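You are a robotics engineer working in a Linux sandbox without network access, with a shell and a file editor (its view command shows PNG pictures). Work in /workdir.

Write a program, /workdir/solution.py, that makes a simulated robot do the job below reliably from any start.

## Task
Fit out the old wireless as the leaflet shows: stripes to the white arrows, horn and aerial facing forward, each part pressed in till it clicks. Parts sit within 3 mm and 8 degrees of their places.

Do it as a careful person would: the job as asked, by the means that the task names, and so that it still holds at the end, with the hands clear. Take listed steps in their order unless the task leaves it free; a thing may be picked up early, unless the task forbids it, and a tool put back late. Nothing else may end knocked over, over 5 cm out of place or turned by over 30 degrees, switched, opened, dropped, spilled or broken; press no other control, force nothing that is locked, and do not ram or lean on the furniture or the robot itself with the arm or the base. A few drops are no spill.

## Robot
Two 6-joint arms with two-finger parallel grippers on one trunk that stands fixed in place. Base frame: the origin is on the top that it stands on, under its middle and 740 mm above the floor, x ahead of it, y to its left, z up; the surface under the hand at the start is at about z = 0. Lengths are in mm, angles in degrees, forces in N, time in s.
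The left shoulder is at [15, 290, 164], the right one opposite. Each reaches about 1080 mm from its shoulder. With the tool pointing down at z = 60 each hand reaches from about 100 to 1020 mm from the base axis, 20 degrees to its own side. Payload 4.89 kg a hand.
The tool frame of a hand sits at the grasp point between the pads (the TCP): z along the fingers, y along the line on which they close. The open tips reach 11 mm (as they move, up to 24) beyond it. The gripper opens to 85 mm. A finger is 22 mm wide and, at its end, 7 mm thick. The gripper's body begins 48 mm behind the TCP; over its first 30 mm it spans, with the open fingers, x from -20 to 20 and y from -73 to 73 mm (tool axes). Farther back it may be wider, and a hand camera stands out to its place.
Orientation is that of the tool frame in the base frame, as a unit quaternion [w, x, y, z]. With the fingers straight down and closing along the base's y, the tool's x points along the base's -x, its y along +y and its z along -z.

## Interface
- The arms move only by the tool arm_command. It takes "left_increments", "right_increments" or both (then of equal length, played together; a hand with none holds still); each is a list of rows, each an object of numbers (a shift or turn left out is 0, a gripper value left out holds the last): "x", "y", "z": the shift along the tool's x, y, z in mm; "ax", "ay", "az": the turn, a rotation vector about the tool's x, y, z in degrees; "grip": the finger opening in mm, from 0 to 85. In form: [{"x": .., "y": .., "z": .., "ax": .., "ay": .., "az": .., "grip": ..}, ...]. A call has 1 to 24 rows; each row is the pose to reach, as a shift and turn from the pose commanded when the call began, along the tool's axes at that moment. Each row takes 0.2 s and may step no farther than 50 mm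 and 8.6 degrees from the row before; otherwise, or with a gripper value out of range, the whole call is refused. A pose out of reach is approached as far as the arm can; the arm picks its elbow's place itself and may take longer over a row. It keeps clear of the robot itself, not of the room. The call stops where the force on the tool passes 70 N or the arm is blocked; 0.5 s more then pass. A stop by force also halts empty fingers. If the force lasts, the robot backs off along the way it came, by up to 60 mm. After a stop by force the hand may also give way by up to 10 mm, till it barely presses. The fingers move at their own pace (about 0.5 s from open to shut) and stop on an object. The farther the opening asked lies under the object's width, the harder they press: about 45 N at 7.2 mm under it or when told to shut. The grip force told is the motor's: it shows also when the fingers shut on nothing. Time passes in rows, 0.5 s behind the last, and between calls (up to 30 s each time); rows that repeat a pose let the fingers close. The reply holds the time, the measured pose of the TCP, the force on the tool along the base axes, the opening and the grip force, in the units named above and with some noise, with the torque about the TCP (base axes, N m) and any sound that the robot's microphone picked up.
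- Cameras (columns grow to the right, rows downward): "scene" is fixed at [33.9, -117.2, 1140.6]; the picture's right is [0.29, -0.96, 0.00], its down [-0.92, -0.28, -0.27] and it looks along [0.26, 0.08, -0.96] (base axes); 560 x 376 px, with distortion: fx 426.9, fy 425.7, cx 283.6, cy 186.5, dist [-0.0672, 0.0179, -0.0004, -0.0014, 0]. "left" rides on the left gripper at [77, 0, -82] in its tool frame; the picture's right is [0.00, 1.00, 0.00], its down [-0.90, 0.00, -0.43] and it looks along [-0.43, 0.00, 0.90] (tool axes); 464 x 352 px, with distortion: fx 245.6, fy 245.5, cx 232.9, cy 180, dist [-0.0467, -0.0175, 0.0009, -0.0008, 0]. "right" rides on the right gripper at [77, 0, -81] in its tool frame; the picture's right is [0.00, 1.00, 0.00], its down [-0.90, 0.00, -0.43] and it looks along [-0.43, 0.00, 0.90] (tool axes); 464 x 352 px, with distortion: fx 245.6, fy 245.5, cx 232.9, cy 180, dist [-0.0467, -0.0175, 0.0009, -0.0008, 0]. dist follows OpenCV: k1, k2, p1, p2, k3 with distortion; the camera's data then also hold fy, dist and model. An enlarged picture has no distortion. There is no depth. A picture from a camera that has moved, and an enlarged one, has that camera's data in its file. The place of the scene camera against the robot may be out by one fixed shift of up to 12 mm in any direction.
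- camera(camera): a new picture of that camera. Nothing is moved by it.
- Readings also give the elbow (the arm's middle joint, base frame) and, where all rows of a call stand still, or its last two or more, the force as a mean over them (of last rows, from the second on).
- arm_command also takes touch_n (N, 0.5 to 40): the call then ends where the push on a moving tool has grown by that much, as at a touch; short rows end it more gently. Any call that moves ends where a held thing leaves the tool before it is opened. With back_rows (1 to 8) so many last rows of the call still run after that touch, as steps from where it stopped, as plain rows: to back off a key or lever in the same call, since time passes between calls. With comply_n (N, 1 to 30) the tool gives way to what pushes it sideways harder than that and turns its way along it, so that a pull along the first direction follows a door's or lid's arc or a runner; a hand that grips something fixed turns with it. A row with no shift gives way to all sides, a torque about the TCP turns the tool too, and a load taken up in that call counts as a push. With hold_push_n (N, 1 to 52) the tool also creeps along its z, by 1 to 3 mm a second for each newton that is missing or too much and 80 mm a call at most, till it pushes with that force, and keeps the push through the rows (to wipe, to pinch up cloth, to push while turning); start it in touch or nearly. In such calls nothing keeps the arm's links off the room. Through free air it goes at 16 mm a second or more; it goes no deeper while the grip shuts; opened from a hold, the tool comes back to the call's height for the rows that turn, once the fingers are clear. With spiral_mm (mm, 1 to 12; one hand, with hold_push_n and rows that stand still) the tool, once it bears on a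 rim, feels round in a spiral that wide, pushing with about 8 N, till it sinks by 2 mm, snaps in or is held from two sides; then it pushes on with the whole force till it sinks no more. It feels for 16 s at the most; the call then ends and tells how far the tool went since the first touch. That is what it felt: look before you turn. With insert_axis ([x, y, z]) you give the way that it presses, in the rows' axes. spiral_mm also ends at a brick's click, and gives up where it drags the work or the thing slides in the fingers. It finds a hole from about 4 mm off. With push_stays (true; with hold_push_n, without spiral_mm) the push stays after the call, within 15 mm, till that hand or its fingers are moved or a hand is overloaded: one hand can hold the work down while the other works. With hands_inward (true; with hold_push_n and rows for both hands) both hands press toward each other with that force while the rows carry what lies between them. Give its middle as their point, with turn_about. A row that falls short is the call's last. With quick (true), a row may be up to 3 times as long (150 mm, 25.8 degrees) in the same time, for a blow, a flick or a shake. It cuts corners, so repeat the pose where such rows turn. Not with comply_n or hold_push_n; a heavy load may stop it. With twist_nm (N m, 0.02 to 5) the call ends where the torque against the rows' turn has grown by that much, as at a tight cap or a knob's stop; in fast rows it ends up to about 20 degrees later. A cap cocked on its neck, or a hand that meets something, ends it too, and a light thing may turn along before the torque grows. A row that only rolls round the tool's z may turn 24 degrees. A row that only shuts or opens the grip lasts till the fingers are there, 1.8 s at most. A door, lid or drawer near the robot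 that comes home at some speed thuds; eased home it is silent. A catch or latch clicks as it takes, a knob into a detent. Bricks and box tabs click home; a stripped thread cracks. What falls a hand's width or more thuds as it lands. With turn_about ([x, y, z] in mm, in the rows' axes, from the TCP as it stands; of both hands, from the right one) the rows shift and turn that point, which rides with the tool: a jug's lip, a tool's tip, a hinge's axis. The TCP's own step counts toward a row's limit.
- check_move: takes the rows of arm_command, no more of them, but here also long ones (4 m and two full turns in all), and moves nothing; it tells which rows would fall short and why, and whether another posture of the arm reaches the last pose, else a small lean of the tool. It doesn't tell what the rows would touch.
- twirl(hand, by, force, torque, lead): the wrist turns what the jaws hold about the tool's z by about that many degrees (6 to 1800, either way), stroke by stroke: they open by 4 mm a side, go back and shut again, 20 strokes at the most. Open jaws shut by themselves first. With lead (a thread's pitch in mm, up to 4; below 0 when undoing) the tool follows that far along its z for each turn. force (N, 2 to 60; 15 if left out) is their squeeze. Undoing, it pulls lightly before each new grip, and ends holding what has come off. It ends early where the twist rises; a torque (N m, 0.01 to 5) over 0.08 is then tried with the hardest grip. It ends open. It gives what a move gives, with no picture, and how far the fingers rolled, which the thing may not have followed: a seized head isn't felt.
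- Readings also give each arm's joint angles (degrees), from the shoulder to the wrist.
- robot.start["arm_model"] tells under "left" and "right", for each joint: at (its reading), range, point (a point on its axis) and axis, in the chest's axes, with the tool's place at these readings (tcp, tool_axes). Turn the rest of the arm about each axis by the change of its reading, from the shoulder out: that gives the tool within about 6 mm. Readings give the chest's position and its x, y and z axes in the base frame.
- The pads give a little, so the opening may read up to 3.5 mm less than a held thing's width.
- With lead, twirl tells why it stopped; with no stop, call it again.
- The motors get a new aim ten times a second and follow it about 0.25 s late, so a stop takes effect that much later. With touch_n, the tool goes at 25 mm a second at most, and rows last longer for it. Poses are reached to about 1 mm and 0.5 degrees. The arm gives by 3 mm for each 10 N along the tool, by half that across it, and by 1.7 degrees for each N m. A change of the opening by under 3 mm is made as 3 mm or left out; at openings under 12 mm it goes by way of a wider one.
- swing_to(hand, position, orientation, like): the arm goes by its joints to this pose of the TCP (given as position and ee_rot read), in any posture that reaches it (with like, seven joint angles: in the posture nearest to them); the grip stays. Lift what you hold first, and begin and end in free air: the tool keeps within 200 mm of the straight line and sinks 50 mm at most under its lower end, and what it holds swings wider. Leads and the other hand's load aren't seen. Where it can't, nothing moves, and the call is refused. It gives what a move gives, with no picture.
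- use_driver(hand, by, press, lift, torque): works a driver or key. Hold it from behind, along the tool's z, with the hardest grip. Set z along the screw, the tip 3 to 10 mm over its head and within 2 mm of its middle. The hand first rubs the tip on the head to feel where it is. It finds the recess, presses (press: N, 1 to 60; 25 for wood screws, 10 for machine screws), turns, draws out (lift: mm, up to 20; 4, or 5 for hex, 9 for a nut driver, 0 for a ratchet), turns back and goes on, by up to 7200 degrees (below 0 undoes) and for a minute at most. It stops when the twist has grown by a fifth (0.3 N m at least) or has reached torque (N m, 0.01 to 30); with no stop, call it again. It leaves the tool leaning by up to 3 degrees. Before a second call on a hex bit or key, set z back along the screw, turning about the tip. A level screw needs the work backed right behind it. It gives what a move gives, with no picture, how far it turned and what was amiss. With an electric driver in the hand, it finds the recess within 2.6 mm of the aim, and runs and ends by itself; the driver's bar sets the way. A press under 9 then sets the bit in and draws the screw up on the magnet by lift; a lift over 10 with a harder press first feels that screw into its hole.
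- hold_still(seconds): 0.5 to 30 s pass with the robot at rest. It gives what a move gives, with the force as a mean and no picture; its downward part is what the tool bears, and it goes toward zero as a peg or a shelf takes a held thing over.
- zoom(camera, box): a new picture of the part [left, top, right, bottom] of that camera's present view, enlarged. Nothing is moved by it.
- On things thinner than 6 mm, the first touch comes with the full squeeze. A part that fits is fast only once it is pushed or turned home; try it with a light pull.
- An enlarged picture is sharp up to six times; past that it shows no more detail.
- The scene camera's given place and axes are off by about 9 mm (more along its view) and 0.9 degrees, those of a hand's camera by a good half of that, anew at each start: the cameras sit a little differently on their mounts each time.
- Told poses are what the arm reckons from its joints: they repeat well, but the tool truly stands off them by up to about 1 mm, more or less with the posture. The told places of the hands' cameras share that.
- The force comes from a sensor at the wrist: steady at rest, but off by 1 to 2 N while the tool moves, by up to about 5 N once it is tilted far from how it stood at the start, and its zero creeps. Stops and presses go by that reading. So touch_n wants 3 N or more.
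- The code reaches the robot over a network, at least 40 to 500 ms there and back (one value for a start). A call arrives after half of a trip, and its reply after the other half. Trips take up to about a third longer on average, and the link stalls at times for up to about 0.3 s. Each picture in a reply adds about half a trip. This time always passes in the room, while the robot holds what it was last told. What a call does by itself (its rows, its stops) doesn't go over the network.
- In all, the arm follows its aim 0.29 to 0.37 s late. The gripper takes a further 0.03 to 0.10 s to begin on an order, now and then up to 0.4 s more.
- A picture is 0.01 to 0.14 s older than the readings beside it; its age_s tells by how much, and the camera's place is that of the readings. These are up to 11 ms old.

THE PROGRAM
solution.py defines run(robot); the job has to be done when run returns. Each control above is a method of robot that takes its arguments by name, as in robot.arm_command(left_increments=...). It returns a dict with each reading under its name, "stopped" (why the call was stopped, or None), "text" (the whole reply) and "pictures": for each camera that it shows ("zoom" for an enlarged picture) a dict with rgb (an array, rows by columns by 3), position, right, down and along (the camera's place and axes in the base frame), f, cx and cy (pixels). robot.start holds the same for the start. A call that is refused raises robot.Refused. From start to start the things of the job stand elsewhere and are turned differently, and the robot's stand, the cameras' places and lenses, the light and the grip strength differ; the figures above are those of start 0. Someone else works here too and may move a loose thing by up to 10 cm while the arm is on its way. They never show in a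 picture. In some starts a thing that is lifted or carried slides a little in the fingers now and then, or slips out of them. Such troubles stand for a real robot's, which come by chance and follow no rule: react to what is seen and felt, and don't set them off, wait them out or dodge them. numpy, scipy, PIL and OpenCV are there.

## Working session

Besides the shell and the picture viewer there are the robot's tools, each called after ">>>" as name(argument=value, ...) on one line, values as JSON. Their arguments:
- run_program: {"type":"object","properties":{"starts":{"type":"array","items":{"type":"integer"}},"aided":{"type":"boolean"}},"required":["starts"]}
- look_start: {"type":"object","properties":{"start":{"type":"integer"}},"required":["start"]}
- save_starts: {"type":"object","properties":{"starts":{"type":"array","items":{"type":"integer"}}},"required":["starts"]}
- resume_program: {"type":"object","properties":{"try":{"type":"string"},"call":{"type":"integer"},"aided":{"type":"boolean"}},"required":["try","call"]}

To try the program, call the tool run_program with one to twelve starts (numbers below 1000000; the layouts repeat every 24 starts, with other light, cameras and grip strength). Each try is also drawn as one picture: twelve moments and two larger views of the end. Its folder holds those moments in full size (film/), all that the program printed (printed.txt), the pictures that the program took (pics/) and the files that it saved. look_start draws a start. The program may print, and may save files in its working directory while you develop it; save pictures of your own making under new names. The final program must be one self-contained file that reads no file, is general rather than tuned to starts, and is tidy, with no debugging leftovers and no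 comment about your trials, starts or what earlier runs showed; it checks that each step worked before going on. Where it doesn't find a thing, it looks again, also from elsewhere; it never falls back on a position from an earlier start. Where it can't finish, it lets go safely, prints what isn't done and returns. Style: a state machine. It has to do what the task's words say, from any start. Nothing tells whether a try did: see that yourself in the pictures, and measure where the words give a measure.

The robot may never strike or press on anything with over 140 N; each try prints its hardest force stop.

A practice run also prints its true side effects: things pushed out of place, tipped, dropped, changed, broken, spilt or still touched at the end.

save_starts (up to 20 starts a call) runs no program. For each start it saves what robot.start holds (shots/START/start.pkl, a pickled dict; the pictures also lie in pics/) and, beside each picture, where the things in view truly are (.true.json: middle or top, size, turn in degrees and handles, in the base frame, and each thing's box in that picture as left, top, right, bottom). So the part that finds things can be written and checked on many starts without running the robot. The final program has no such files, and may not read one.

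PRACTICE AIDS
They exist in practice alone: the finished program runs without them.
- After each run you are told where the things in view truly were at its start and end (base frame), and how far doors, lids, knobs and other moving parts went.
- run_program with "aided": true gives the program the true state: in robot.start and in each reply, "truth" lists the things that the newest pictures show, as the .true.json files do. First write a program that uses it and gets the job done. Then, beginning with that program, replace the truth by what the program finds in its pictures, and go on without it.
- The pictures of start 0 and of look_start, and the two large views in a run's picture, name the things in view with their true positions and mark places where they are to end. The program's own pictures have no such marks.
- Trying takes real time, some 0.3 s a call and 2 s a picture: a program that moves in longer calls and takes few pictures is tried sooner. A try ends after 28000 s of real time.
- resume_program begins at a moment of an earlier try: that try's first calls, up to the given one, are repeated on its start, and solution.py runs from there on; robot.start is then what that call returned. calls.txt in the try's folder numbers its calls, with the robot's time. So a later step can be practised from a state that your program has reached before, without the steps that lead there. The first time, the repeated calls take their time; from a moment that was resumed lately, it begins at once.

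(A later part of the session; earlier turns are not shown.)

```bash
cd /workdir; cat ev.py; sed -n 120,150p runs/017_start0/log.txt | cut -c1-200; cat src/l_sight.py
```

```text
# events of a run: load(folder) -> list; views(e) rebuilds View objects; show(folder, [n...])
from dev import *
_C={}
def load(folder):
    out=[]
    with open(folder+'/events.pkl','rb') as f:
        while True:
            try: out.append(pickle.load(f))
            except EOFError: return out
def getcalls(folder):
    if folder not in _C: _C[folder]=calls(folder)
    return _C[folder]
def base(folder):
    for l in open(folder+'/solution.py'):
        if l.startswith('RESUME_N='): return int(l[9:]) if getcalls(folder)[0][2].get('time_s',0)>1 else 0
    return 0
def evviews(folder,e):
    C=getcalls(folder); out=[]; b=base(folder)
    for d in e['views']:
        p=decode(list(C[d['n']-b][2]['pictures'].values())[0]); v=View(p,NS(name=d['hand'],mount=np.eye(4),gains=d['gains']),d['robot']); v.place=d['place']; v.eye=v.place[:3,3]; v.n=d['n']; out.append(v)
    return out
PARTS={p.name:p for p in list_parts()}
SHAPES={**{n:p.shape for n,p in PARTS.items()},**{b.name:b.shape for b in list_boards()},'set':set_shape(),'leaflet':leaflet_shape(245)}
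def others(e): return [(SHAPES[n],p) for n,p in e['others']]
def truth(folder,n,kind,near):
    C=getcalls(folder); k=n-base(folder)
    while k>=0 and not C[k][2].get('truth'): k-=1
    T=[t for t in C[k][2].get('truth',[]) if kind in t['name'] and 'board' not in t['name'] and 'centre' in t]
    return min(T,key=lambda t:np.linalg.norm(near-t['centre'])) if T else None
def show(folder,ns,out='o.png',size=320,cols=4,which='after'):
    ims=[]
    for e in load(folder):
        if e['n'] in ns and (e['name']!='stripe'):
            for v in evviews(folder,e):
                im=draw(v,[(PARTS[e['part']].shape,e[which])],2,size,blockers=others(e)); cv2.putText(im,f"{e['n']} {v.hand.name[0]} q{e['q']:.2f}",(3,14),0,.5,(255,255,0),1); ims.append(im)
    sheet(ims,out,cols)
def sheet(ims,out='o.png',cols=4):
    while len(ims)%cols: ims.append(0*ims[0])
    cv2.imwrite(out,np.vstack([np.hstack(ims[i:i+cols]) for i in range(0,len(ims),cols)])[...,::-1])
def restore(folder,n):
    from offline import Fake
    st=int(folder.split('start')[1]); S=pickle.load(open(folder+'/states.pkl','rb'))[n]; C=getcalls(folder); robot=Fake(st%24 if st%24<12 else 0)
    robot.start=dict(C[0][2]); k=n-base(folder)
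    while 'left_position' not in C[k][2]: k-=1
    robot.r=dict(C[k][2]); robot.r['pictures']={}
    if 'arm_model' not in robot.start: robot.start['arm_model']=pickle.load(open('shots/0/start.pkl','rb'))['arm_model']
    for h in robot.h.values(): h.read(robot.r)
    F=Fitter(robot); F.rig.read(robot.r); F.leaflet.shape=leaflet_shape(245)
    for t,(p,seat,tr) in zip(F.world.things,S['things']): t.place,t.seat,t.traces=p,seat,tr
    for h,(m,g,l,si,ho) in zip(F.rig.hands,S['hands']):
        h.mount,h.gains,h.hold=m,g,ho
        if l is not None: h.load=F.parts[l]; h.site=h.load.sites[si]
    if S.get('cloth_at') is not None: F.cloths.shape=Heap(S['cloth_at'].astype(float),5.0)
    for p,k in zip(F.parts,S.get('doubt',[])): p.doubt=k
    F.part=None if S['part'] is None else F.parts[S['part']]
    return F
def runviews(f,ks):
    """View objects for the picture calls among ks (unaided by later corrections)."""
    C=getcalls(f); B=base(f); S=pickle.load(open(f+'/states.pkl','rb')); s=S[max(S)]; st=dict(C[0][2]); st.setdefault('arm_model',pickle.load(open('shots/0/start.pkl','rb'))['arm_model'])
    H={n:Hand(n,st) for n in('left','right')}; out=[]; ks=set(ks)
    for h,x in zip(H.values(),s['hands']): h.mount,h.gains=x[0],x[1]
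    for k,(n,kw,r) in enumerate(C):
        if 'left_ee_rot' in r:
            for h in H.values(): h.read(r)
        if n in('zoom','camera') and k+B in ks and kw['camera'] in H:
            v=View(decode(list(r['pictures'].values())[0]),H[kw['camera']],np.concatenate([h.balls(ends=hand_balls(h.width)+(0,0,0,1.5)) for h in H.values()]+[MAST])); v.n=k+B; v.raw=decode(list(r['pictures'].values())[0])['rgb']; v.kind=n; out.append(v)
    return out
def crops(views,P,radius=40,size=200,cols=6,most=24):
    ims=[]
    for v in views:
        px=v.pixels(P)
        if v.shows(px,15) and v.depth(P)>0:
            R=max(int(radius*v.f/v.depth(P)),4); im=cv2.resize(cv2.getRectSubPix(v.rgb.astype(np.uint8) if hasattr(v,'rgb') else v.raw,(2*R,2*R),tuple(map(float,px))),(size,size),interpolation=cv2.INTER_CUBIC); cv2.putText(im,f'{v.n} {R}',(3,14),0,.5,(255,255,0),1); ims.append(im)
    sheet(ims[:most],'o.png',cols)
if __name__=='__main__': show('runs/'+sys.argv[1],list(map(int,sys.argv[2:])))
   [341] stripe doubt 180 views 5 elev -36
[341 858s] PUSH 
[341 858s] MAKE_ROOM 
radio valve: the fingers have no room round it
[341 858s] RECOVER 
[342 867s] EXAMINE radio valve
   [350] study radio valve q0.56 at [395. 368.  23.] err[ 0.9  0.1 -4.1] tilt 89/86 yaw -178/-151
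   [359] stripe doubt 180 views 5 elev -42
[359 907s] PUSH 
   [366] last look d[-1.5  2.5 -0.6] r[-0.2 -1.  -0. ] err[ 0.  -0.6 -1.3] tilt 88/86 yaw -179/-151
     [368] stop:  touch [[0.5, -1.0, -0.2]]
radio valve: it had to be pushed clear first
[370 938s] RECOVER 
[371 939s] REVIEW 
[378 954s] EXAMINE radio valve
   [382] study radio valve q0.62 at [397. 358.  28.] err[-0.1 -1.2 -3.3] tilt 97/93 yaw -166/99
   [384] stripe doubt 0 views 3 elev 3
[384 965s] PICK right site 2 depth 20 cost 7.8 lean 21 open 32 w 34.7
   [389] last look d[1.2 0.2 0.8] r[0.  1.6 0. ] err[ 0.  -0.3 -2.2] tilt 95/93 yaw 69/99
     [391] stop:  touch [[1.0, 0.1, 1.5]]
   [394] track 1v q0.41 doubt 15 d[ 0.8 -0.2  0.4] r[0.5 0.5 0. ] err[ 0.5  0.  -1.7] tilt 95/93 yaw 67/94
[394 991s] HAND_OVER left site 0 depth 5 cost 0.5 lean 8 open 46 w 25.6
   [400] track 2v q0.50 doubt 15 d[ 0.6 -0.  -0.6] r[-0.   1.6 -0.1] err[ 0.6 -0.2 -0.8] tilt 80/80 yaw -90/-93
   [406] track 1v q0.51 doubt 15 d[0.1 0.2 0.1] r[-0.2 -0.4 -0.1] err[ 0.1 -0.9 -0. ] tilt 80/80 yaw -89/-93
[406 1014s] CARRY left site 0 depth 6 cost 0.5 lean 8 open 40 w 33.9
   [409] set True [-1.5  0.6  0.2] 0.13
   [411] set True [ 0.1 -0.  -0.1] 0.0
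   [415] track 2v q0.51 doubt 0 d[ 0.2 -0.3 -0.5] r[ 0.5 -0.  -2.3] err[-0.9  0.1  0.1] tilt 1/0 yaw 79/79
[415 1032s] PRESS 
     [417] stop:  touch [[-0.3, -0.1, -0.3]]
   [417] height 9.3 off [0.4 0.4] w 33.9


# ---------------------------------------------------------------- looking at the parts

SURE, PROBABLE, LIKELY = 0.42, 0.33, 0.2
CLEAR_STRIPE = 0.5
CELLS = [np.array([x, side * y, 25.0]) for side in (1, -1) for x, y in ((240, 240), (440, 220), (440, 430), (240, 430))]
FAR_CELLS = [np.array([x, y, 25.0]) for x, y in ((560, 330), (540, 60), (330, 0), (200, 0), (540, -330))]
SLIPS = np.array([shift(x, 0, z) @ turn(Y, a) for x in (-10, -5, 0, 5, 10) for z in (-6, 0, 6, 12) for a in range(-90, 91, 6)])


def from_side(direction, target):
    """Rates camera poses by how squarely they look at a side of the target that faces in this direction."""
    return lambda cameras: 3 * unit(cameras[:, :3, 3] - target) @ direction


class Sight:
    """Finds the things on the table and follows them, in the hand too."""

    def __init__(self, rig, wireless, cloths):
        self.rig, self.world, self.set, self.cloths = rig, rig.world, wireless, cloths
        self.close_views, self.fitted, self.fitted_shape = [], [], None

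    def free_hands(self):
        return [hand for hand in self.rig.hands if not hand.load]

    def sweep(self, cells, passes=2, distance=380):
        """Pictures of each cell of the table from above, from another side in each pass."""
        views = [[] for _ in cells]
        for first in range(0, len(cells), 4):
            for k in range(passes):
                for cell, seen in list(zip(cells, views))[first:first + 4][::(-1) ** k]:
                    whim = slant(self.world.dice.uniform(0, 360), 8)
                    seen.append(self.rig.seek_view(self.free_hands(), cell, 150, distance, overhead(seen, cell, whim), core=100))
        return sum(views, [])

    def sweep_round(self, point):
        return self.sweep([np.array([*np.clip(point[:2], (200, -480), (600, 480)), 30.0])], 3, 340)

    def view_of(self, part, place, hands, worth):
        middle, radius = apply(place, part.shape.middle), part.shape.reach + 14
        blockers = [(shape, at) for shape, at in self.world.standing([part]) if shape.distance(apply(inv(at), middle)) < 220]
        probes = apply(place, part.shape.skin_at[::len(part.shape.skin_at) // 14])
        return self.rig.seek_view(hands, middle, radius, 190 + 0.6 * radius, worth, 0.7 * radius, probes, blockers + self.cloths.beside(part, place))

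    def study(self, part, place):
        """Looks closely at a part that should lie at this place; gives where it is and how sure that is."""
        views, others, middle = [], self.world.standing([part]), apply(place, part.shape.middle)

        def measure(views):
            fits = [rematch(part, place, views, others, (6, 3.5, 2, 1.5))]
            if fits[0][1] < SURE + 0.1:
                leads = search(part, views, self.world, middle[:2] - 45, middle[:2] + 45, max(middle[2] + 20, 60))[:2]
                fits += [match(part, lead, views, others, (3, 1.5)) for lead, _ in leads]
            return max(((at, quality * at_rest(part, at, self.world), views) for at, quality in fits), key=lambda f: f[1])

        views.append(self.view_of(part, place, self.free_hands(), overhead([], middle)))
        views.append(self.view_of(part, place, self.free_hands(), novelty(views, middle)))
        best = measure(views)
        if LIKELY < best[1] < SURE:
            # Something may hide it from one side.
            worst = min(views, key=lambda view: agreement(part.shape, best[0], [view], others))
            away = from_side(unit((middle - worst.eye) * (1, 1, 0)) / 4, middle)
            last = self.view_of(part, place, self.free_hands(), lambda cameras: novelty(views, middle)(cameras) + away(cameras))
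            best = max(best, measure([view for view in views if view is not worst] + [last]), key=lambda f: f[1])
        self.close_views = best[2]
        return best[:2]

    def seek_stripe(self, part, place, views, hands):
        """Adds views of a valve till its stripe is clear, and gives the place turned to it, or else to the side that can't be seen."""
        others, tried = self.world.standing([part]), []
        while True:
            place, stripe, seen = find_stripe(part.shape, place, views, others)
            part.doubt = 0 if stripe > CLEAR_STRIPE else UNKNOWN
            if not part.doubt and seen[0] > 0.6:
                return place
            base, normals = apply(place, (0, 0, 26)), slant(AROUND - 90, 90) @ place[:3, :3].T
            wanted = 1 / (0.4 + ndimage.uniform_filter1d(seen, 25, mode="wrap")) + 3 * (stripe > 0.35) * (AROUND == 0)
            wanted *= (normals[:, 2] > -0.35) * np.all([angle(normals, normal) > 40 for normal in tried], 0)
            if len(tried) == 3 or not wanted.any():
                return place @ turn(Z, AROUND[ndimage.uniform_filter1d(seen, 45, mode="wrap").argmin()]) if part.doubt else place
            tried.append(normals[wanted.argmax()])
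            views.append(self.view_of(part, place, hands, from_side(unit(tried[-1] + 0.3 * Z), base)))

    def find(self, part, views, low=TABLE[0], high=TABLE[1], top=60.0, count=6):
        """Places the part by the first lead from these views that is sure or that a close look bears out."""
        tested = []
        for place, quality in search(part, views, self.world, low, high, top, count):
            middle = apply(place, part.shape.middle)
            if quality < 0.1 or len(tested) == 4:
                break
            if all(np.linalg.norm(middle - other) > 25 for other in tested):
                tested.append(middle)
                if quality < SURE + 0.16 or part.kind == "horn":
                    place, quality = self.study(part, place)
                if quality > (SURE if part.setbacks < 3 else PROBABLE):
                    part.place = place
                    return True
        return False

    def find_near(self, part, point):
        """Searches the table and the set's top round a point."""
        low, high = np.clip((point[:2] - 170, point[:2] + 170), *TABLE)
        return self.find(part, self.sweep_round(point), low, high, 130.0, 10)

    def fittings(self):
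        """The fitted parts as one shape in the set's frame, or None."""
        parts = [thing for thing in self.world.things if isinstance(thing, Part) and thing.seat is not None]
        if parts != self.fitted:
            pieces = [(colour, apply(part.seat, rings)) for part in parts for colour, rings in part.shape.pieces if colour != "other"]
            self.fitted, self.fitted_shape = parts, Shape(pieces, 2.0) if parts else None
        return self.fitted_shape

    def set_in(self, view, place=None):
        """Where the set seems to stand in this view, by its marks or else by the parts on it; None if neither show."""
        place, loads = self.set.place if place is None else place, [(h.load.shape, h.tool @ h.hold) for h in self.rig.hands if h.load]
        blockers = self.world.standing([self.set]) + loads
        seen, spots = settle_set([view], place, blockers, (6, 6, 0.7, 0.0005, 0.0005, 0.03), 3.5)
        if len(spots[0]) >= 5 or not self.fittings():
            return seen if len(spots[0]) >= 5 else None
        blockers = [(self.set.shape, place), *loads]
        seen, edges = fit(self.fittings(), place, [view], blockers, (7, 4, 2.5), (4, 4, 0.7, 0.03, 0.03, 0.7), wobbles=[0.05])
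        return seen if edges * np.sqrt(agreement(self.fittings(), seen, [view], blockers)) > PROBABLE else None

    def put_set(self, place):
        self.set.place = place
        for part in self.world.things:
            if isinstance(part, Part) and part.seat is not None:
                part.place = place @ part.seat

    def follow_set(self, hand):
        """Puts the set where the hand's camera shows it; tells whether it does."""
        seen = self.set_in(self.rig.look(hand))
        if seen is not None:
            self.put_set(seen)
        return seen is not None

    def relocate_set(self):
        """Looks at the set from above, and takes its new place if it has been moved."""
        views = self.sweep([self.set.place[:3, 3]])
        guesses = [self.set.place, flat_set(search_set(views[0])[0])]
        if self.fittings():
            places = np.array([shift(*at) @ self.set.place @ turn(Z, yaw) for at in level_grid((-108, -108), (109, 109), 0, 9.0).reshape(-1, 3) for yaw in range(-24, 25, 4)])
            guesses.append(places[cover(self.fittings(), places, views).argmax()])
        for guess in guesses:
            seen = [place for place in (self.set_in(view, guess) for view in views) if place is not None]
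            if seen:
                return self.put_set(flat_set(seen[0])) if gap(seen[0], self.set.place)[0] > 4 else None
        return None

    def own_view(self, hand, part, place):
        return self.rig.look(hand, apply(place, part.shape.middle), part.shape.reach + 14)

    def side_view(self, hand, views, front=0.7):
        """A view of the hand's load by the other camera, from a new side, set right by the set's marks if it shows them."""
        part, place = hand.load, hand.tool @ hand.hold
        middle = apply(place, part.shape.middle)

        def worth(cameras):
            sights = unit(cameras[:, :3, 3] - middle)
            across = np.min([np.linalg.norm(np.cross(sights, unit(view.eye - middle)), axis=1) for view in views], 0)
            value = 3 * across + 2 * np.minimum(np.abs(sights @ hand.tool[:3, 1]), 0.75) - 1.5 * np.abs(sights @ place[:3, 2])
            return value - front * (part.kind == "valve") * sights @ place[:3, 1]

        view = self.view_of(part, place, [hand.other], worth)
        seen = self.set_in(self.rig.look(hand.other))
        if seen is not None:
            view.correct(self.set.place @ inv(seen))
        return view

    def track(self, hand, views):
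        """Measures how the load sits in the hand; gives how sure that is.

        Only two views or more can tell that it has slid or swung between the fingers."""
        part, guess, others = hand.load, hand.tool @ hand.hold, self.world.standing()
        pivot = hand.tool @ shift(*apply(hand.hold, hand.site.at))

        def refit(start, sway=(4, 0.8, 4, 4, 8, 4)):
            return match(part, start, views, others, (5, 3, 2, 1.5), sway=sway, about=pivot, wobbles=[view.wobble(hand) for view in views])

        if len(views) == 1:
            place, quality = refit(guess, (2, 0.6, 2, 2, 3, 2))
        else:
            place, quality = refit(guess)
            slips = pivot @ SLIPS @ inv(pivot) @ guess
            starts = list(slips[np.argsort(-cover(part.shape, slips, views))[:16:4]])
            if part.kind == "horn":
                starts.append(rematch(part, place, views, others, (5, 3))[0])
            for other, better in map(refit, starts):
                if better > quality + 0.04:
                    place, quality = other, better
        if quality > LIKELY:
            if part.kind == "valve" and part.doubt < UNKNOWN:
                turned, stripe, seen = find_stripe(part.shape, place, views, others, 30)
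                if stripe > CLEAR_STRIPE and seen[0] > 0.2:
                    place, part.doubt = turned, 0
                elif np.roll(seen, 15)[:31].min() > 0.5:
                    part.doubt = UNKNOWN
            hand.hold = inv(hand.tool) @ place
        return quality
```

```bash
cd /workdir; cat src/e_fit.py src/c_parts.py src/c_models.py
```

```text
# ---------------------------------------------------------------- fitting a shape to pictures

STEPS = np.linspace(-1, 1, 41)


def edge_profiles(view, shape, place, blockers, reach):
    """Along a line across each visible edge point: how much each step looks like that edge."""
    points, normals, lengths, colours, rim = outline(view, shape, place, blockers)
    scale = view.f / view.depth(points)
    pixels = view.pixels(points)[:, None] + normals[:, None] * (scale[:, None] * STEPS * reach)[..., None]
    across = normals[:, None] * np.maximum(0.8, scale * reach / 30)[:, None, None]
    contrast, askew = (np.linalg.norm(sample(view.tone, pixels + d) - sample(view.tone, pixels - d), axis=-1) for d in (across, across[..., ::-1] * (1, -1)))
    contrast = np.maximum(contrast - 0.8 * askew, 0)
    strength = contrast ** 2 / (contrast + 0.12)
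    depth = normals[:, None] * np.maximum(2.2, scale * 0.3 * reach)[:, None, None]
    inner, outer = (view.share(pixels + side * depth, colours[:, None]) for side in (-1, 1))
    like = np.minimum(strength, 0.35) ** 2 * strength * np.where(rim[:, None], (0.05 + inner) * (1.15 - outer), 1.0)
    like = like / (like.max(1, keepdims=True, initial=0) + 1e-5)
    # A mirror shows its surroundings at its rim, so only a slender piece of one has a sure outline.
    local = apply(inv(place), points)
    mirror = (colours == COLOURS.index("steel")) & (np.hypot(local[:, 0], local[:, 1]) > 10.5)
    lengths = lengths * np.where(mirror, 0.04, np.where(rim, 1.0, 0.6))
    outward = unit(np.cross(view.rays(view.pixels(points)), np.cross(normals @ view.place[:3, :2].T, view.place[:3, 2])))
    outward *= np.sign(((outward @ view.place[:3, :2]) * normals).sum(1))[:, None]
    return points, outward, lengths, like, strength


def fit(shape, place, views, blockers=(), reaches=(6, 3, 1.5), sway=(30, 30, 30, 30, 30, 30), about=None, anchor=None, wobbles=None):
    """The place at which the shape's edges lie on those in the views, and the share of them that does.

    It may differ from the anchor by about sway (mm and degrees, in the frame about); each view may be off by its wobble."""
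    anchor = place if anchor is None else anchor
    about = anchor @ shift(*shape.middle) if about is None else about
    wobbles = np.full(len(views), 0.7) if wobbles is None else np.asarray(wobbles, float)
    prior = 1 / np.r_[np.array(sway) * np.r_[1, 1, 1, np.radians([1, 1, 1])], np.repeat(wobbles, 3)] ** 2
    offsets = np.zeros((len(views), 3))
    for reach in reaches:
        rows, likes, weights = [], [], []
        for k, view in enumerate(views):
            points, outward, lengths, like, _ = edge_profiles(view, shape, shift(*offsets[k]) @ place, blockers, reach)
            local, row = outward @ about[:3, :3], np.zeros((len(points), len(prior)))
            row[:, :6] = np.c_[local, np.cross(apply(inv(about), points), local)]
            row[:, 6 + 3 * k:9 + 3 * k] = outward
            rows.append(row), likes.append(like), weights.append(lengths)
        rows, likes, weights = map(np.concatenate, (rows, likes, weights))
        so_far = inv(about) @ place @ inv(anchor) @ about
        so_far = np.r_[so_far[:3, 3], Rotation.from_matrix(so_far[:3, :3]).as_rotvec(), offsets.ravel()]
        x = np.zeros(len(prior))
        for spread in np.geomspace(0.7, 0.18, 10) * reach:
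            odds = likes * np.exp(-0.5 * ((STEPS * reach - (rows @ x)[:, None]) / spread) ** 2)
            total = odds.sum(1) + 1e-9
            trust = weights * total / (total + 0.3) / (12 * (0.1 + spread ** 2))
            x = np.linalg.solve(rows.T @ (rows * trust[:, None]) + np.diag(prior), rows.T @ (trust * (odds @ STEPS) * reach / total) - prior * so_far)
        place, offsets = about @ nudge(x) @ inv(about) @ place, offsets + x[6:].reshape(-1, 3)
    return place, support(shape, [shift(*offset) @ place for offset in offsets], views, blockers)


def support(shape, places, views, blockers=()):
    """The share of the shape's visible edges that the views bear out."""
    found, whole = 0.0, 40.0
    for view, place in zip(views, places):
        _, _, lengths, like, strength = edge_profiles(view, shape, place, blockers, 3.0)
        near = np.abs(STEPS) * 3 < 0.4 + 0.6 * view.depth(apply(place, shape.middle)) / view.f
        found += lengths @ (np.sqrt(like) * np.minimum(strength / 0.06, 1))[:, near].max(1, initial=0)
        whole += lengths.sum()
    return found / whole

UNKNOWN = 180


class Thing:
    """Something on the table; its place is None while it is not known."""

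    def __init__(self, name, shape, place=None, opaque=True):
        self.name, self.shape, self.place, self.opaque, self.holes = name, shape, place, opaque, []

    @property
    def middle(self):
        return apply(self.place, self.shape.middle)


class Site:
    """Where a part may be gripped: across its axis if it is round, else along it; only a firm site can press the part home.

    Any grip on it has its cost, and pressing by it the toll besides."""

    def __init__(self, at, axis, width, round=True, firm=True, cost=0.0, toll=0.0):
        self.at, self.axis, self.width, self.round = np.array(at, float), unit(axis), width, round
        self.firm, self.cost, self.toll = firm, cost, toll


class Part(Thing):
    """A part with its seats in the set's frame, the length of its way into them and its grip sites.

    It is looked for by its keys, patches of one colour (colour, middle, radius),
    and rests with one of the directions ups of its own frame pointing up.
    A valve's outline doesn't tell its front: doubt is the angle by which that may be off."""

    def __init__(self, kind, name, shape, keys, ups, seats, plunge, sites):
        super().__init__(name, shape)
        self.kind, self.keys, self.ups, self.seats, self.plunge, self.sites = kind, keys, ups, seats, plunge, sites
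        self.step = name if kind == "valve" else kind
        self.balls, self.seat, self.traces, self.setbacks = shape.balls(), None, [], 0
        self.doubt = UNKNOWN if kind == "valve" else 0

    def unsettle(self):
        """Notes that the part may have been rolled a little."""
        self.doubt = max(self.doubt, 15 * (self.kind == "valve"))

    def lose(self):
        """Forgets the part's place, but for a trace at which to begin looking."""
        self.traces.append(self.middle)
        self.place = None


def list_parts():
    """The parts in the leaflet's order."""
    def valve(name, shape, bulb, xs):
        sites = [Site((0, 0, 69), Z, 34.6), Site((0, 0, 60), Z, 33.6, firm=False, cost=0.3), Site((0, 0, 24), Z, 26, firm=False),
                 Site((0, 0, 42), Z, 30, firm=False, cost=1.0)]
        return Part("valve", name, shape, [("brown", (0, 0, 24), 11), (bulb, (0, 0, 66), 15)], (X, Z), [shift(x, 58, -11) for x in xs], 25, sites)

    def coil(colour, radius, x):
        centre = (0, 0, 26 + radius)
        sites = [Site((0, 0, 9 + 2 * radius), Y, 15.2, round=False), Site(centre, Y, 2 * radius, cost=0.6),
                 Site((0, 0, 17), X, 32, round=False, firm=False)]
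        return Part("coil", colour + " coil", coil_shape(colour, radius), [(colour, centre, 0.8 * radius)], (Y, Z, X),
                    [shift(x, 0, -12) @ turn(Z, a) for a in (0, 180)], 12, sites)

    def knob(name, radius, xs):
        flats = [Site((0, 0, 14), way, 1.58 * radius, round=False) for way in slant(range(15, 180, 30), 90)]
        return Part("knob", name, knob_shape(radius), [("red", (0, -0.4 * radius, 22), 4), ("cream", (0, 0, 19), 0.8 * radius)], (Z, *slant(range(0, 360, 60), 28)),
                    [shift(x, -58, 0.5) for x in xs], 11.5, flats)

    chrome = valve_shape("steel")
    horn_sites = [Site((0, 0, 32), Z, 32), Site((0, 30, 84), (0, 0.55, 0.83), 18, toll=2.5), Site((0, 37, 104), Z, 21, toll=2.5)]
    aerial_sites = [Site((0, 0, 170), Y, 10, round=False), Site((0, 0, 36), Z, 22, cost=0.5)]
    return [*(valve("radio valve", chrome, "steel", (-78, -26, 26)) for _ in range(3)),
            valve("output valve", valve_shape("blue"), "blue", (78,)),
            coil("red", 24, -90), coil("yellow", 28, 0), coil("green", 32, 90),
            knob("large knob", 22, (0,)), knob("small knob", 16, (-100, 100)), knob("small knob", 16, (-100, 100)),
            Part("horn", "horn", horn_shape(), [("black", (0, 0, 32), 13), ("brass", (0, -10, 125), 32)], (Y, X, -X, Z, X + Y, Y - X), [shift(-137.5, 58, 2)], 20, horn_sites),
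            Part("aerial", "aerial", aerial_shape(), [("red", (0, 0, 140), 36)], (Z, Y),
                 [shift(137.5, 58, 2) @ turn(Z, a) for a in (0, 180)], 20, aerial_sites)]


def list_boards():
    """The two boards, each with the holes (kind of part, place of its foot) in which parts may stand."""
    valves = Thing("valve board", board_shape([(0, 25, 65, 20, 26), (0, 100, 65, 20, 26), (50, -85, 20, 20, 36)]))
    valves.holes = [("valve", (x, y, 15.5)) for x in (-40, 40) for y in (25, 100)] + [("horn", (50, -85, 16))]
    coils = Thing("coil board", board_shape([(0, 0, 115, 14, 26), (0, 100, 20, 20, 36)]))
    coils.holes = [("coil", (x, 0, 14)) for x in (-75, 0, 75)] + [("aerial", (0, 100, 16))]
    return [valves, coils]


# ---------------------------------------------------------------- the things of the job
# A part's frame has its origin at the foot, z up as it is fitted and its front (the stripe) toward -y.
# The set's frame lies in its top, x along it and the front toward -y.

# For each material: log red/green, log green/blue and log brightness, their spreads, and how common it is.
PALETTE = {"other": (0.1, 0.1, 4.8, 0.45, 0.45, 0.6, 6), "brown": (0.24, 0.14, 4.42, 0.075, 0.07, 0.22, 3),
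           "blue": (-0.32, -0.55, 4.9, 0.10, 0.11, 0.3, 1), "red": (0.72, 0.04, 4.62, 0.17, 0.11, 0.25, 2),
           "yellow": (0.11, 0.88, 5.02, 0.06, 0.14, 0.2, 1), "green": (-0.5, 0.31, 4.78, 0.11, 0.09, 0.25, 1),
           "brass": (0.21, 0.70, 4.72, 0.09, 0.20, 0.33, 2), "black": (0.0, 0.0, 4.3, 0.055, 0.06, 0.27, 8),
           "cream": (-0.02, 0.085, 5.32, 0.055, 0.05, 0.22, 6), "steel": (0.0, 0.0, 4.98, 0.07, 0.08, 0.32, 5),
           "wood": (0.1, 0.21, 5.15, 0.05, 0.05, 0.25, 6), "board": (0.03, 0.16, 5.13, 0.045, 0.045, 0.22, 12),
           "table": (0.32, 0.38, 4.78, 0.06, 0.085, 0.28, 20)}
COLOURS = list(PALETTE)
SHADED = np.array([COLOURS.index({"cream": "board", "brown": "black"}.get(colour, "other")) for colour in COLOURS])
SET_TOP = 72.0


def valve_shape(bulb):
    return Shape([lathe("brown", [(0, 11), (12.2, 11), (13, 12), (13, 37), (11.9, 37.01)]),
                  lathe(bulb, [(11.9, 37), (14.3, 49), (16.8, 61), (17.4, 70), (15.5, 80), (10, 87.5), (2.5, 90.5), (1.3, 95), (0, 95)]),
                  rod("other", 8.5, 0, 11, sides=12)], unseen=1)


def coil_shape(colour, radius):
    rim = radius - 0.3
    ring = lathe(colour, [(12.3, -7.6), (rim, -7.6), (rim, 7.6), (12.3, 7.6), (12.3, -7.6)], shift(z=26 + radius) @ turn(X, 90))
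    pins = [rod("steel", 2, 0, 12, shift(x), 10) for x in (-9.5, 9.5)]
    return Shape([ring, block("brown", (-15.7, 15.7), (-8, 8), (12, 26.7)), *pins])


def knob_shape(radius):
    top = 0.8 * radius
    body = lathe("cream", [(0, 0), (radius, 0), (radius, 3), (top + 0.4, 3.5), (top, 22), (0, 22)])
    return Shape([body, block("red", (-1.3, 1.3), (-top + 0.3, 0), (22, 22.3))])


def horn_shape():
    neck = [(0, 44, 5), (9.5, 62.5, 6.5), (28, 80.5, 8.6), (37.5, 100, 10.2), (34, 116, 11.8), (22, 122.5, 13)]
    bell = [(13.3, 0), (16.9, 15), (22.6, 28), (30.3, 38), (42, 45), (30, 38.01)]
    return Shape([rod("steel", 4, 0, 20, sides=16), lathe("black", [(0, 20), (16, 20), (16, 42.5), (14.5, 44), (0, 44)]),
                  tube("brass", neck), lathe("brass", bell, shift(0, 22, 122.5) @ turn(X, 84.5))])


def aerial_shape():
    return Shape([rod("steel", 4, 0, 20, sides=16), lathe("cream", [(0, 20), (11, 20), (11, 48.5), (9.5, 50), (0, 50)]),
                  block("wood", (-4, 4), (-4, 4), (50, 188)), block("wood", (-48, 48), (-4, 4), (136, 144)),
                  *[block("red", (-26, 26), (-5, 5), (19.5, 32), shift(z=140) @ turn(Y, a)) for a in (45, 135, 225, 315)]])


def set_shape():
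    cups = [lathe("other", [(17, 0), (17, 14), (13.7, 14), (13.7, 0)], shift(x, 58)) for x in (-78, -26, 26, 78)]
    posts = [rod("other", 11, 0, 22, shift(x, 58)) for x in (-137.5, 137.5)]
    spindles = [rod("other", 3, 0, 12, shift(x, -58), 10) for x in (-100, 0, 100)]
    return Shape([block("other", (-162, 162), (-91, 91), (-SET_TOP, 0)),
                  block("other", (-168, 168), (-97, 97), (-SET_TOP, -60)), *cups, *posts, *spindles], 1.5)


def board_shape(blocks):
    return Shape([block("board", (-115, 115), (-140, 140), (0, 12))]
                 + [block("wood", (x - a, x + a), (y - b, y + b), (12, top)) for x, y, a, b, top in blocks], 1.0)


def leaflet_shape(half_width):
    """The room that the sloping leaflet takes up at the table's far side."""
    return Shape([block("other", (0, 312), (-half_width, half_width), (-160, 0), shift(492) @ turn(Y, -60.5))], 5.0)


def unseen_shape(top):
    """The room in which parts may stand that have not been found yet."""
    return Shape([block("other", (150, 520), (-560, 560), (0, top))], 8.0)


def set_marks():
    """The flat marks on the set's top: x, y, half length, half width, angle."""
    marks = [(x, 35.25, 3.4, 3.2, 0) for x in (-78, -26, 26, 78)]
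    for x, r in ((-100, 20), (0, 26), (100, 20)):
        marks += [(x + r * np.sin(np.radians(a)), r * np.cos(np.radians(a)) - 58, 2.4, 0.7, 90 - a) for a in np.linspace(-135, 135, 11)]
        marks.append((x, -60.65 - r, 3.4, 3.2, 0))
    for x in (-90, 0, 90):
        marks += [(x, y, 21.3, 2.2, 0) for y in (-11.5, 11.5)] + [(x + side, 0, 4.2, 4.2, 0) for side in (-9.5, 9.5)]
    return np.array(marks, float)


MARKS = set_marks()
```

```bash
cd /workdir; export OMP_NUM_THREADS=1 OPENBLAS_NUM_THREADS=1; python ev.py 017_start0 204 257 334 382; cat src/e_find.py | sed -n 1,255p | grep -n "def " ; grep -n "def at_rest" -A28 src/*.py
```

```text
8:def gather(views, grid, response, mask=lambda view: view.open):
23:def spot_keys(views, key, low, high, known):
31:    def response(view):
46:def cover(shape, places, views):
61:def improve(shape, key, places, views, dice, spreads):
77:def showing(views, point, count=4):
79:    def rating(view):
86:def match(part, place, views, blockers, reaches, **options):
93:def rematch(part, place, views, blockers, reaches, **options):
104:def agreement(shape, place, views, blockers):
121:def at_rest(part, place, world):
132:def key_leads(part, key, views, world, low, high, count):
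157:def search(part, views, world, low=TABLE[0], high=TABLE[1], top=60.0, count=6):
174:def search_boards(views, boards, world):
201:    def __init__(self):
206:    def update(self, views, parts, furniture):
217:    def beside(self, part, place):
228:def base_bands(view, place, blockers):
240:def find_stripe(shape, place, views, blockers, within=180):
src/e_find.py:121:def at_rest(part, place, world):
src/e_find.py-122-    """How well the part could lie at this place, neither in mid-air nor inside the furniture nor in another's stead, up to 1."""
src/e_find.py-123-    middles = [thing.middle for thing in world.things if isinstance(thing, Part) and thing.place is not None and thing is not part]
src/e_find.py-124-    if any(np.linalg.norm(apply(place, part.shape.middle) - middle) < 16 for middle in middles):
src/e_find.py-125-        return 0.0
src/e_find.py-126-    balls = place_balls(place[None], part.balls)
src/e_find.py-127-    above = world.room(balls, [part])[0]
src/e_find.py-128-    inside = -world.room(balls[:, part.balls[:, 2] > part.plunge], [t for t in world.things if isinstance(t, Part) or not t.opaque])[0]
src/e_find.py-129-    return np.clip(1 - max(above - 10, inside - 7, 0) / 12, 0.3, 1)
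src/e_find.py-130-
src/e_find.py-131-
src/e_find.py-132-def key_leads(part, key, views, world, low, high, count):
src/e_find.py-133-    """For the best patches of the key's colour in a box: the views that show each, and a few places for the part there."""
src/e_find.py-134-    yaws, leads, starts = np.array([turn(Z, yaw) for yaw in range(0, 360, 15)]), [], []
src/e_find.py-135-    turns = np.concatenate([yaws @ inv(frame(up, X + 2 * Y + 3 * Z)) for up in part.ups]) @ shift(*-np.array(key[1]))
src/e_find.py-136-    spots = spot_keys(views, key, low, high, [t for t in world.things if t is not part and (isinstance(t, Part) or t.name == "leaflet")])
src/e_find.py-137-    spots = spots[world.room(np.c_[spots, np.full(len(spots), 2 * part.shape.reach)][:, None]) < 0]
src/e_find.py-138-    ranks = np.arange(len(spots), dtype=float)
src/e_find.py-139-    for thing in world.things:
src/e_find.py-140-        if thing.place is not None and thing is not part and (thing.opaque or isinstance(thing, Cloths)):
src/e_find.py-141-            inside = thing.shape.distance(apply(inv(thing.place), spots)) < (2 if isinstance(thing, Part) else -3)
src/e_find.py-142-            ranks[inside] += np.inf if thing.opaque else 40
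src/e_find.py-143-    for spot in spots[np.argsort(ranks)[:min(3 * count, np.isfinite(ranks).sum())]]:
src/e_find.py-144-        near, places = showing(views, spot), shift(*spot) @ turns
src/e_find.py-145-        if near:
src/e_find.py-146-            places, scores = improve(part.shape, key, places[np.argsort(-cover(part.shape, places, near))[:20]], near, world.dice, (1.0,))
src/e_find.py-147-            leads.append((scores[0] + 0.3 * 0.75 ** len(leads), places, near))
src/e_find.py-148-    for _, places, near in sorted(leads, key=lambda lead: -lead[0])[:count]:
src/e_find.py-149-        places, scores = improve(part.shape, key, places, near, world.dice, (0.8, 0.5, 0.3, 0.15))
```

View /workdir/o.png

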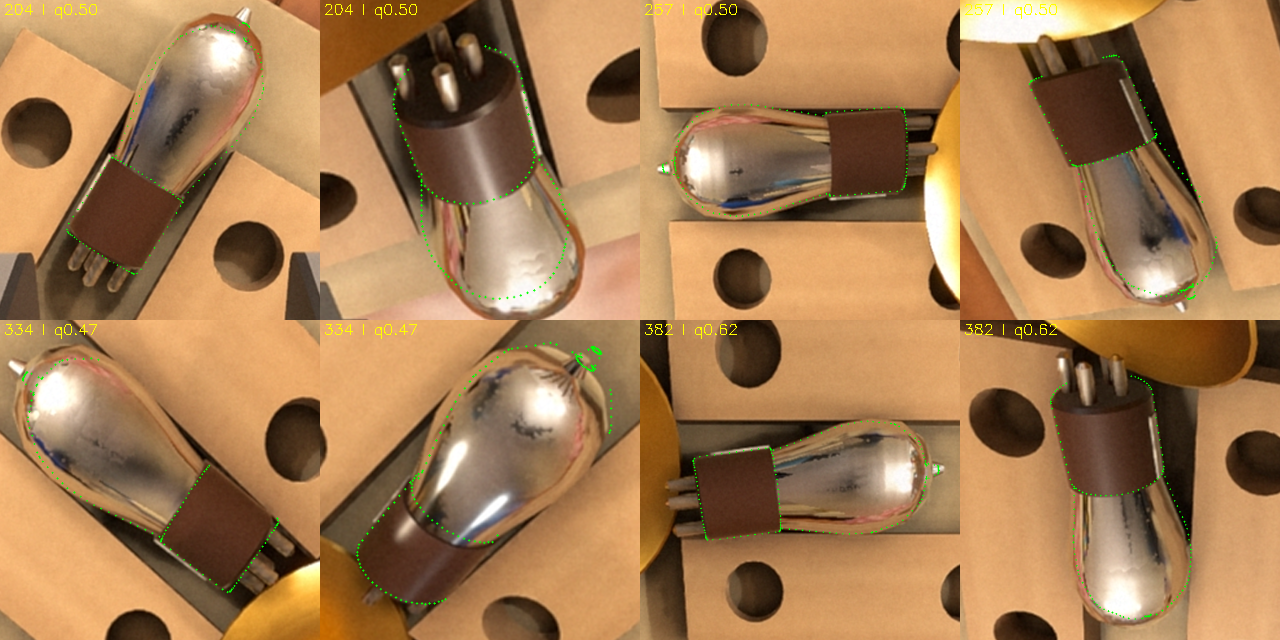

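```bash
cd /workdir; for s in 10 3 6 8 1 5; do echo "== $s"; grep -n -B7 -E "^[a-zA-Z]" runs/017_start$s/log.txt | grep -v -E "RECOVER|REVIEW|^--" | cut -c1-150 | cut -d- -f2- | tail -75; done | head -190
```

```text
== 10
     [190] heard: snap
   [194] check q0.37 d[ 0.1 -0.1 -0.1] r[-0.   0.3 -0. ] err[-0.6  0.1 -0.4] tilt 0/0 yaw -93/-93
[194 498s] EXAMINE radio valve
   [199] study radio valve q0.59 at [295. 245.  15.] err[-0.6  0.2 -1.4] tilt 87/86 yaw -113/87
   [206] stripe doubt 180 views 5 elev -41
[206 529s] PUSH 
   [211] last look d[ 0.4 -0.1  0.3] r[-0.5 -0.2 -0. ] err[-0.2  0.3 -1.8] tilt 86/86 yaw 84/87
64:radio valve: it had to be pushed clear first
[223 574s] EXAMINE radio valve
   [227] study radio valve q0.61 at [250. 247.  14.] err[ 0.4 -0.5 -1.6] tilt 86/86 yaw 84/87
   [237] stripe doubt 180 views 5 elev -46
[237 606s] PUSH 
   [243] last look d[-0.2  0.2  0.3] r[-0.6 -0.4 -0. ] err[ 0.7 -0.5 -1.3] tilt 86/86 yaw 84/87
72:radio valve: it had to be pushed clear first
[511 1253s] PRESS 
     [513] stop:  touch [[-1.2, 0.0, 1.3]]
   [513] height 10.5 off [ 0.3 -0.1] w 14.8
   [513] height 10.5 off [ 0.3 -0.1] w 14.8
     [514] the left tool went since the first touch: [3.1, 0.9, -0.4]
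   [514] height 10.1 off [-0.9  3.1] w 14.8
   [514] height 10.1 off [-0.9  3.1] w 14.8
185:green coil: it did not go into its socket
[548 1337s] PRESS 
     [550] stop:  touch [[-0.8, 0.4, 0.8]]
   [550] height 13.3 off [-0.  -0.2] w 14.8
   [550] height 13.3 off [-0.  -0.2] w 14.8
     [551] the left tool went since the first touch: [-0.1, 0.4, 0.0]
   [551] height 13.3 off [ 0.2 -0.1] w 14.8
   [551] height 13.3 off [ 0.2 -0.1] w 14.8
206:green coil: it did not go into its socket
[580 1418s] PRESS 
     [582] stop:  touch [[-0.3, 0.4, 1.3]]
   [582] height 11.0 off [ 1.1 -0.4] w 14.8
   [582] height 11.0 off [ 1.1 -0.4] w 14.8
     [583] the left tool went since the first touch: [2.4, -0.7, -0.4]
   [583] height 10.6 off [1.1 3.3] w 14.8
   [583] height 10.6 off [1.1 3.3] w 14.8
224:green coil: it did not go into its socket
     [612] stop:  touch [[-1.0, 0.0, 0.5]]
   [612] height 12.9 off [-0.6 -0.9] w 14.8
   [612] height 12.9 off [-0.6 -0.9] w 14.8
     [613] stop:  it sank and bears again, or is held from two sides [[-0.5, -0.3, 1.0]]
     [613] the left tool went since the first touch: [4.6, 7.3, -4.2]
   [613] height 8.8 off [-3.8  2.8] w 14.8
   [616] height 7.6 off [-2.4  3.3] w 14.8
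246:green coil: it did not go into its socket
   [639] check q0.48 d[-0.4  1.   0.9] r[ 0.9 -0.5 -0.6] err[-0.3 -0.3  0.3] tilt 0/0 yaw 87/86
[639 1555s] EXAMINE large knob
   [645] study large knob q0.66 at [ 261. -374.   20.] err[-0.7  0.1  0. ] tilt 27/27 yaw -11/-11
[645 1569s] PICK left site 5 depth 17 cost 4.1 lean 12 open 48 w 21.2
   [650] last look d[-0.1 -0.8 -0.2] r[-0.5  0.1 -0.1] err[-1.  -0.4 -0.5] tilt 26/27 yaw -11/-11
   [655] track 1v q0.50  d[-0.1 -0.3 -0.4] r[0.7 0.  0.1] err[-0.7 -0.8 -0.2] tilt 27/28 yaw -11/-11
[655 1592s] LAY_DOWN 
268:large knob: it had to be laid down to be taken anew
   [821] height -0.2 off [-0.1  0.3] w 8.0
   [821] height -0.2 off [-0.1  0.3] w 8.0
   [821] height -0.2 off [-0.1  0.3] w 8.0
     [822] heard: snap
   [827] check q0.40 d[-0.7 -0.4  0.1] r[-0.1  0.1  0.6] err[-0.2  0.4  0.5] tilt 0/0 yaw -93/-92
[827 1967s] FINISH 
[830 1975s] REPORT 
359:The wireless is fitted out.
== 3
   [259] study radio valve q0.50 at [347. 190.  14.] err[ 0.5 -0.4 -2.1] tilt 86/85 yaw -140/-93
   [259] stripe doubt 0 views 2 elev 59
[259 631s] PUSH 
[259 631s] MAKE_ROOM 
80:radio valve: the fingers have no room round it
[260 641s] EXAMINE radio valve
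   [264] study radio valve q0.50 at [346. 190.  14.] err[ 0.3 -0.4 -2.4] tilt 86/85 yaw -118/-93
   [264] stripe doubt 0 views 2 elev 60
[264 649s] PUSH 
[264 649s] MAKE_ROOM 
87:radio valve: the fingers have no room round it
[265 658s] EXAMINE radio valve
   [269] study radio valve q0.53 at [346. 190.  14.] err[-0.3  0.1 -1.8] tilt 86/85 yaw -94/-93
   [269] stripe doubt 0 views 2 elev 58
[269 666s] PUSH 
[269 666s] MAKE_ROOM 
94:radio valve: the fingers have no room round it
[270 674s] EXAMINE radio valve
   [274] study radio valve q0.50 at [347. 190.  14.] err[ 0.6 -0.1 -2.3] tilt 85/85 yaw -93/-93
   [274] stripe doubt 0 views 2 elev 58
[274 681s] PUSH 
[274 681s] MAKE_ROOM 
101:radio valve: the fingers have no room round it
   [368] height 6.4 off [-0.1  0.3] w 34.3
     [369] heard: snap
   [373] check q0.34 d[-0.1  0.3  0.7] r[0.7 1.1 0. ] err[-0.9  0.4  0.5] tilt 0/0 yaw 10/11
[373 886s] EXAMINE red coil
   [378] study red coil q0.70 at [ 288. -214.   20.] err[ 0.1  1.3 -0.1] tilt 90/91 yaw 170/170
[378 899s] PUSH 
   [383] last look d[-0.8 -0.2  0.9] r[-0.3  0.1 -0.1] err[ 1.1  2.1 -0.3] tilt 89/91 yaw 170/170
149:red coil: it had to be pushed clear first
     [461] the left tool went since the first touch: [-0.5, -1.0, -12.1]
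     [461] heard: snap
   [464] check q0.39 d[0.6 0.5 1.6] r[ 0.5 -0.7  0.3] err[ 0.3  1.4 -0. ] tilt 0/0 yaw -170/11
[464 1080s] EXAMINE red coil
   [469] study red coil q0.73 at [ 284. -231.   20.] err[-0.   1.1 -0.1] tilt 89/91 yaw 169/169
[469 1094s] PUSH 
   [473] last look d[-0.6  0.1  0.5] r[-0.9 -0.1 -1.2] err[0.6 1.4 0. ] tilt 88/91 yaw 169/169
191:red coil: it had to be pushed clear first
   [616] study small knob q0.17 at [ 306. -261.   42.] err[-127.3 -114.4   23.6] tilt 61/35 yaw -93/6
   [620] study small knob q0.08 at [ 327. -251.   14.] err[-105.9 -104.2   -4.5] tilt 61/35 yaw 71/6
   [624] study small knob q0.08 at [ 312. -333.   12.] err[-120.5 -186.3   -6. ] tilt 51/35 yaw 103/6
   [624] find small knob None
   [689] study small knob q0.09 at [258. 342.  45.] err[-49.8 341.1 -38.2] tilt 5/0 yaw -73/11
   [695] study small knob q0.06 at [258. 337.  23.] err[-49.8 335.7 -60. ] tilt 26/0 yaw -150/11
   [695] find small knob None
258:small knob: it is not to be seen
   [707] study small knob q0.19 at [210. -19. 109.] err[ 0.7 -2.  26.2] tilt 14/0 yaw 7/11
   [707] find small knob None
   [768] study small knob q0.29 at [ 594. -234.  178.] err[160.9 -86.5 159.7] tilt 46/35 yaw -32/6
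   [774] study small knob q0.09 at [ 320. -324.   10.] err[-112.7 -177.    -8.1] tilt 36/35 yaw -165/6
   [779] study small knob q0.08 at [259. 334.  20.] err[-48.9 333.3 -62.9] tilt 47/0 yaw 123/11
   [786] study small knob q0.27 at [ 550. -320.  113.] err[ 117.4 -173.    94.8] tilt 39/35 yaw 162/6
   [786] find small knob None
268:small knob: it is not to be seen
   [808] study small knob q0.01 at [ 313. -341.    7.] err[-120.2 -194.3  -11.3] tilt 45/35 yaw 40/6
   [808] find small knob None
   [872] study small knob q0.13 at [ 435. -264.  133.] err[   2.2 -117.5  114.7] tilt 51/35 yaw 24/6
   [876] study small knob q0.14 at [532. -69.  99.] err[99.1 78.1 81.4] tilt 53/35 yaw 87/6
   [880] study small knob q0.05 at [531. -74. 144.] err[ 98.3  73.3 126.4] tilt 19/35 yaw -42/6
   [885] study small knob q0.09 at [ 336. -179.    9.] err[-97.4 -32.2  -9. ] tilt 49/35 yaw 74/6
   [885] find small knob None
280:small knob: it is not to be seen
   [935] study small knob q0.05 at [ 315. -335.   13.] err[-118.  -188.1   -4.9] tilt 44/35 yaw 43/6
   [935] find small knob None
   [996] study small knob q0.16 at [ 558. -374.  131.] err[ 124.9 -227.5  112.9] tilt 42/35 yaw -174/6
   [1000] study small knob q0.12 at [ 564. -368.  146.] err[ 130.8 -220.8  127.8] tilt 46/35 yaw -38/6
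   [1004] study small knob q0.06 at [ 558. -324.  117.] err[ 125.4 -177.3   99.3] tilt 46/35 yaw 163/6
   [1008] study small knob q0.05 at [ 328. -247.   13.] err[-104.7  -99.7   -5. ] tilt 22/35 yaw -12/6
   [1008] find small knob None
299:small knob: it is not to be seen
[1008 2240s] GIVE_UP 
[1008 2240s] FINISH 
[1012 2250s] REPORT 
303:Not fitted: small knob, horn, aerial
== 6
     [189] heard: snap
   [193] check q0.37 d[-0.1  0.3  0.5] r[-0.6 -0.   0. ] err[-0.4 -1.1 -0.3] tilt 0/1 yaw -28/-27
[193 466s] EXAMINE radio valve
   [199] study radio valve q0.61 at [272. 427.  26.] err[-0.5  0.1 -1.2] tilt 87/86 yaw -142/-14
   [206] stripe doubt 0 views 5 elev 6
[206 499s] PUSH 
   [209] last look d[ 1.4 -0.4 -0.1] r[0.5 2.  0. ] err[-0.7 -0.1  0.2] tilt 85/86 yaw -26/-14
68:radio valve: it had to be pushed clear first
   [623] height 0.1 off [ 0.  -0.1] w 8.1
     [624] heard: snap
   [628] check q0.29 d[ 0.   0.4 -0.1] r[0.3 0.4 0.1] err[-0.4  0.2  0.5] tilt 0/0 yaw 152/-28
   [632] study aerial q0.50 at [411.  51. 168.] err[-0.4 -0.1 -0. ] tilt 0/0 yaw -28/-28
   [632] check q0.50 d[-0.   0.3 -0.4] r[ 0.1 -0.  -0.4] err[-0.4  0.2  0.5] tilt 0/0 yaw 152/-28
[632 1402s] FINISH 
[635 1421s] REPORT 
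260:The wireless is fitted out.
== 8
   [98] study radio valve q0.67 at [617. 188.  15.] err[ 0.7 -0.1 -1.1] tilt 86/86 yaw 36/-5
   [100] stripe doubt 0 views 3 elev -18
[100 269s] PICK left site 2 depth 17 cost 3.2 lean 4 open 39 w 85.0
   [103] last look d[-0.4  0.   0.4] r[ 0.2 -0.2  0. ] err[ 0.6 -0.5 -0.7] tilt 86/86 yaw -6/-5
   [108] track 1v q0.37 doubt 15 d[0.2 0.4 0.2] r[-0.1 -0.3 -0. ] err[ 0.7 -0.6 -0.2] tilt 85/86 yaw -7/-6
[108 293s] HAND_OVER right site 0 depth 5 cost 0.3 lean 0 open 46 w 25.6
     [110] stop:  the held thing left the tool [[1.1, 0.6, 0.2]]
27:radio valve: it has slipped in the fingers
   [647] height 0.5 off [-0.5  0. ] w 8.0
   [647] height 0.5 off [-0.5  0. ] w 8.0
   [647] height 0.5 off [-0.5  0. ] w 8.0
     [648] heard: snap
   [652] check q0.55 d[-0.1 -0.   0.2] r[ 0.1 -0.5  0.3] err[-0.8  1.2  0.4] tilt 0/0 yaw -7/174
[652 1502s] FINISH 
[654 1509s] REPORT 
269:The wireless is fitted out.
== 1
   [541] height 0.3 off [-0.1 -0.7] w 8.0
   [541] height 0.3 off [-0.1 -0.7] w 8.0
   [541] height 0.3 off [-0.1 -0.7] w 8.0
     [542] heard: snap
   [546] check q0.46 d[-0.3 -0.  -0.8] r[ 0.   0.1 -0.4] err[0.7 0.6 0.9] tilt 0/0 yaw -93/-93
[546 1235s] FINISH 
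[548 1241s] REPORT 
238:The wireless is fitted out.
== 5
   [631] height 18.5 off [-0.6 -0.4] w 8.0
     [632] stop:  it sank and bears again, or is held from two sides [[-2.7, 0.2, 0.8]]
     [632] the right tool went since the first touch: [0.9, 0.2, -20.3]
     [632] heard: snap
   [635] check q0.39 d[ 0.3  0.3 -1. ] r[ 0.1 -0.4  0.3] err[ 0.3 -0.9  0.6] tilt 0/0 yaw -90/-90
[635 1357s] FINISH 
[637 1363s] REPORT 
```

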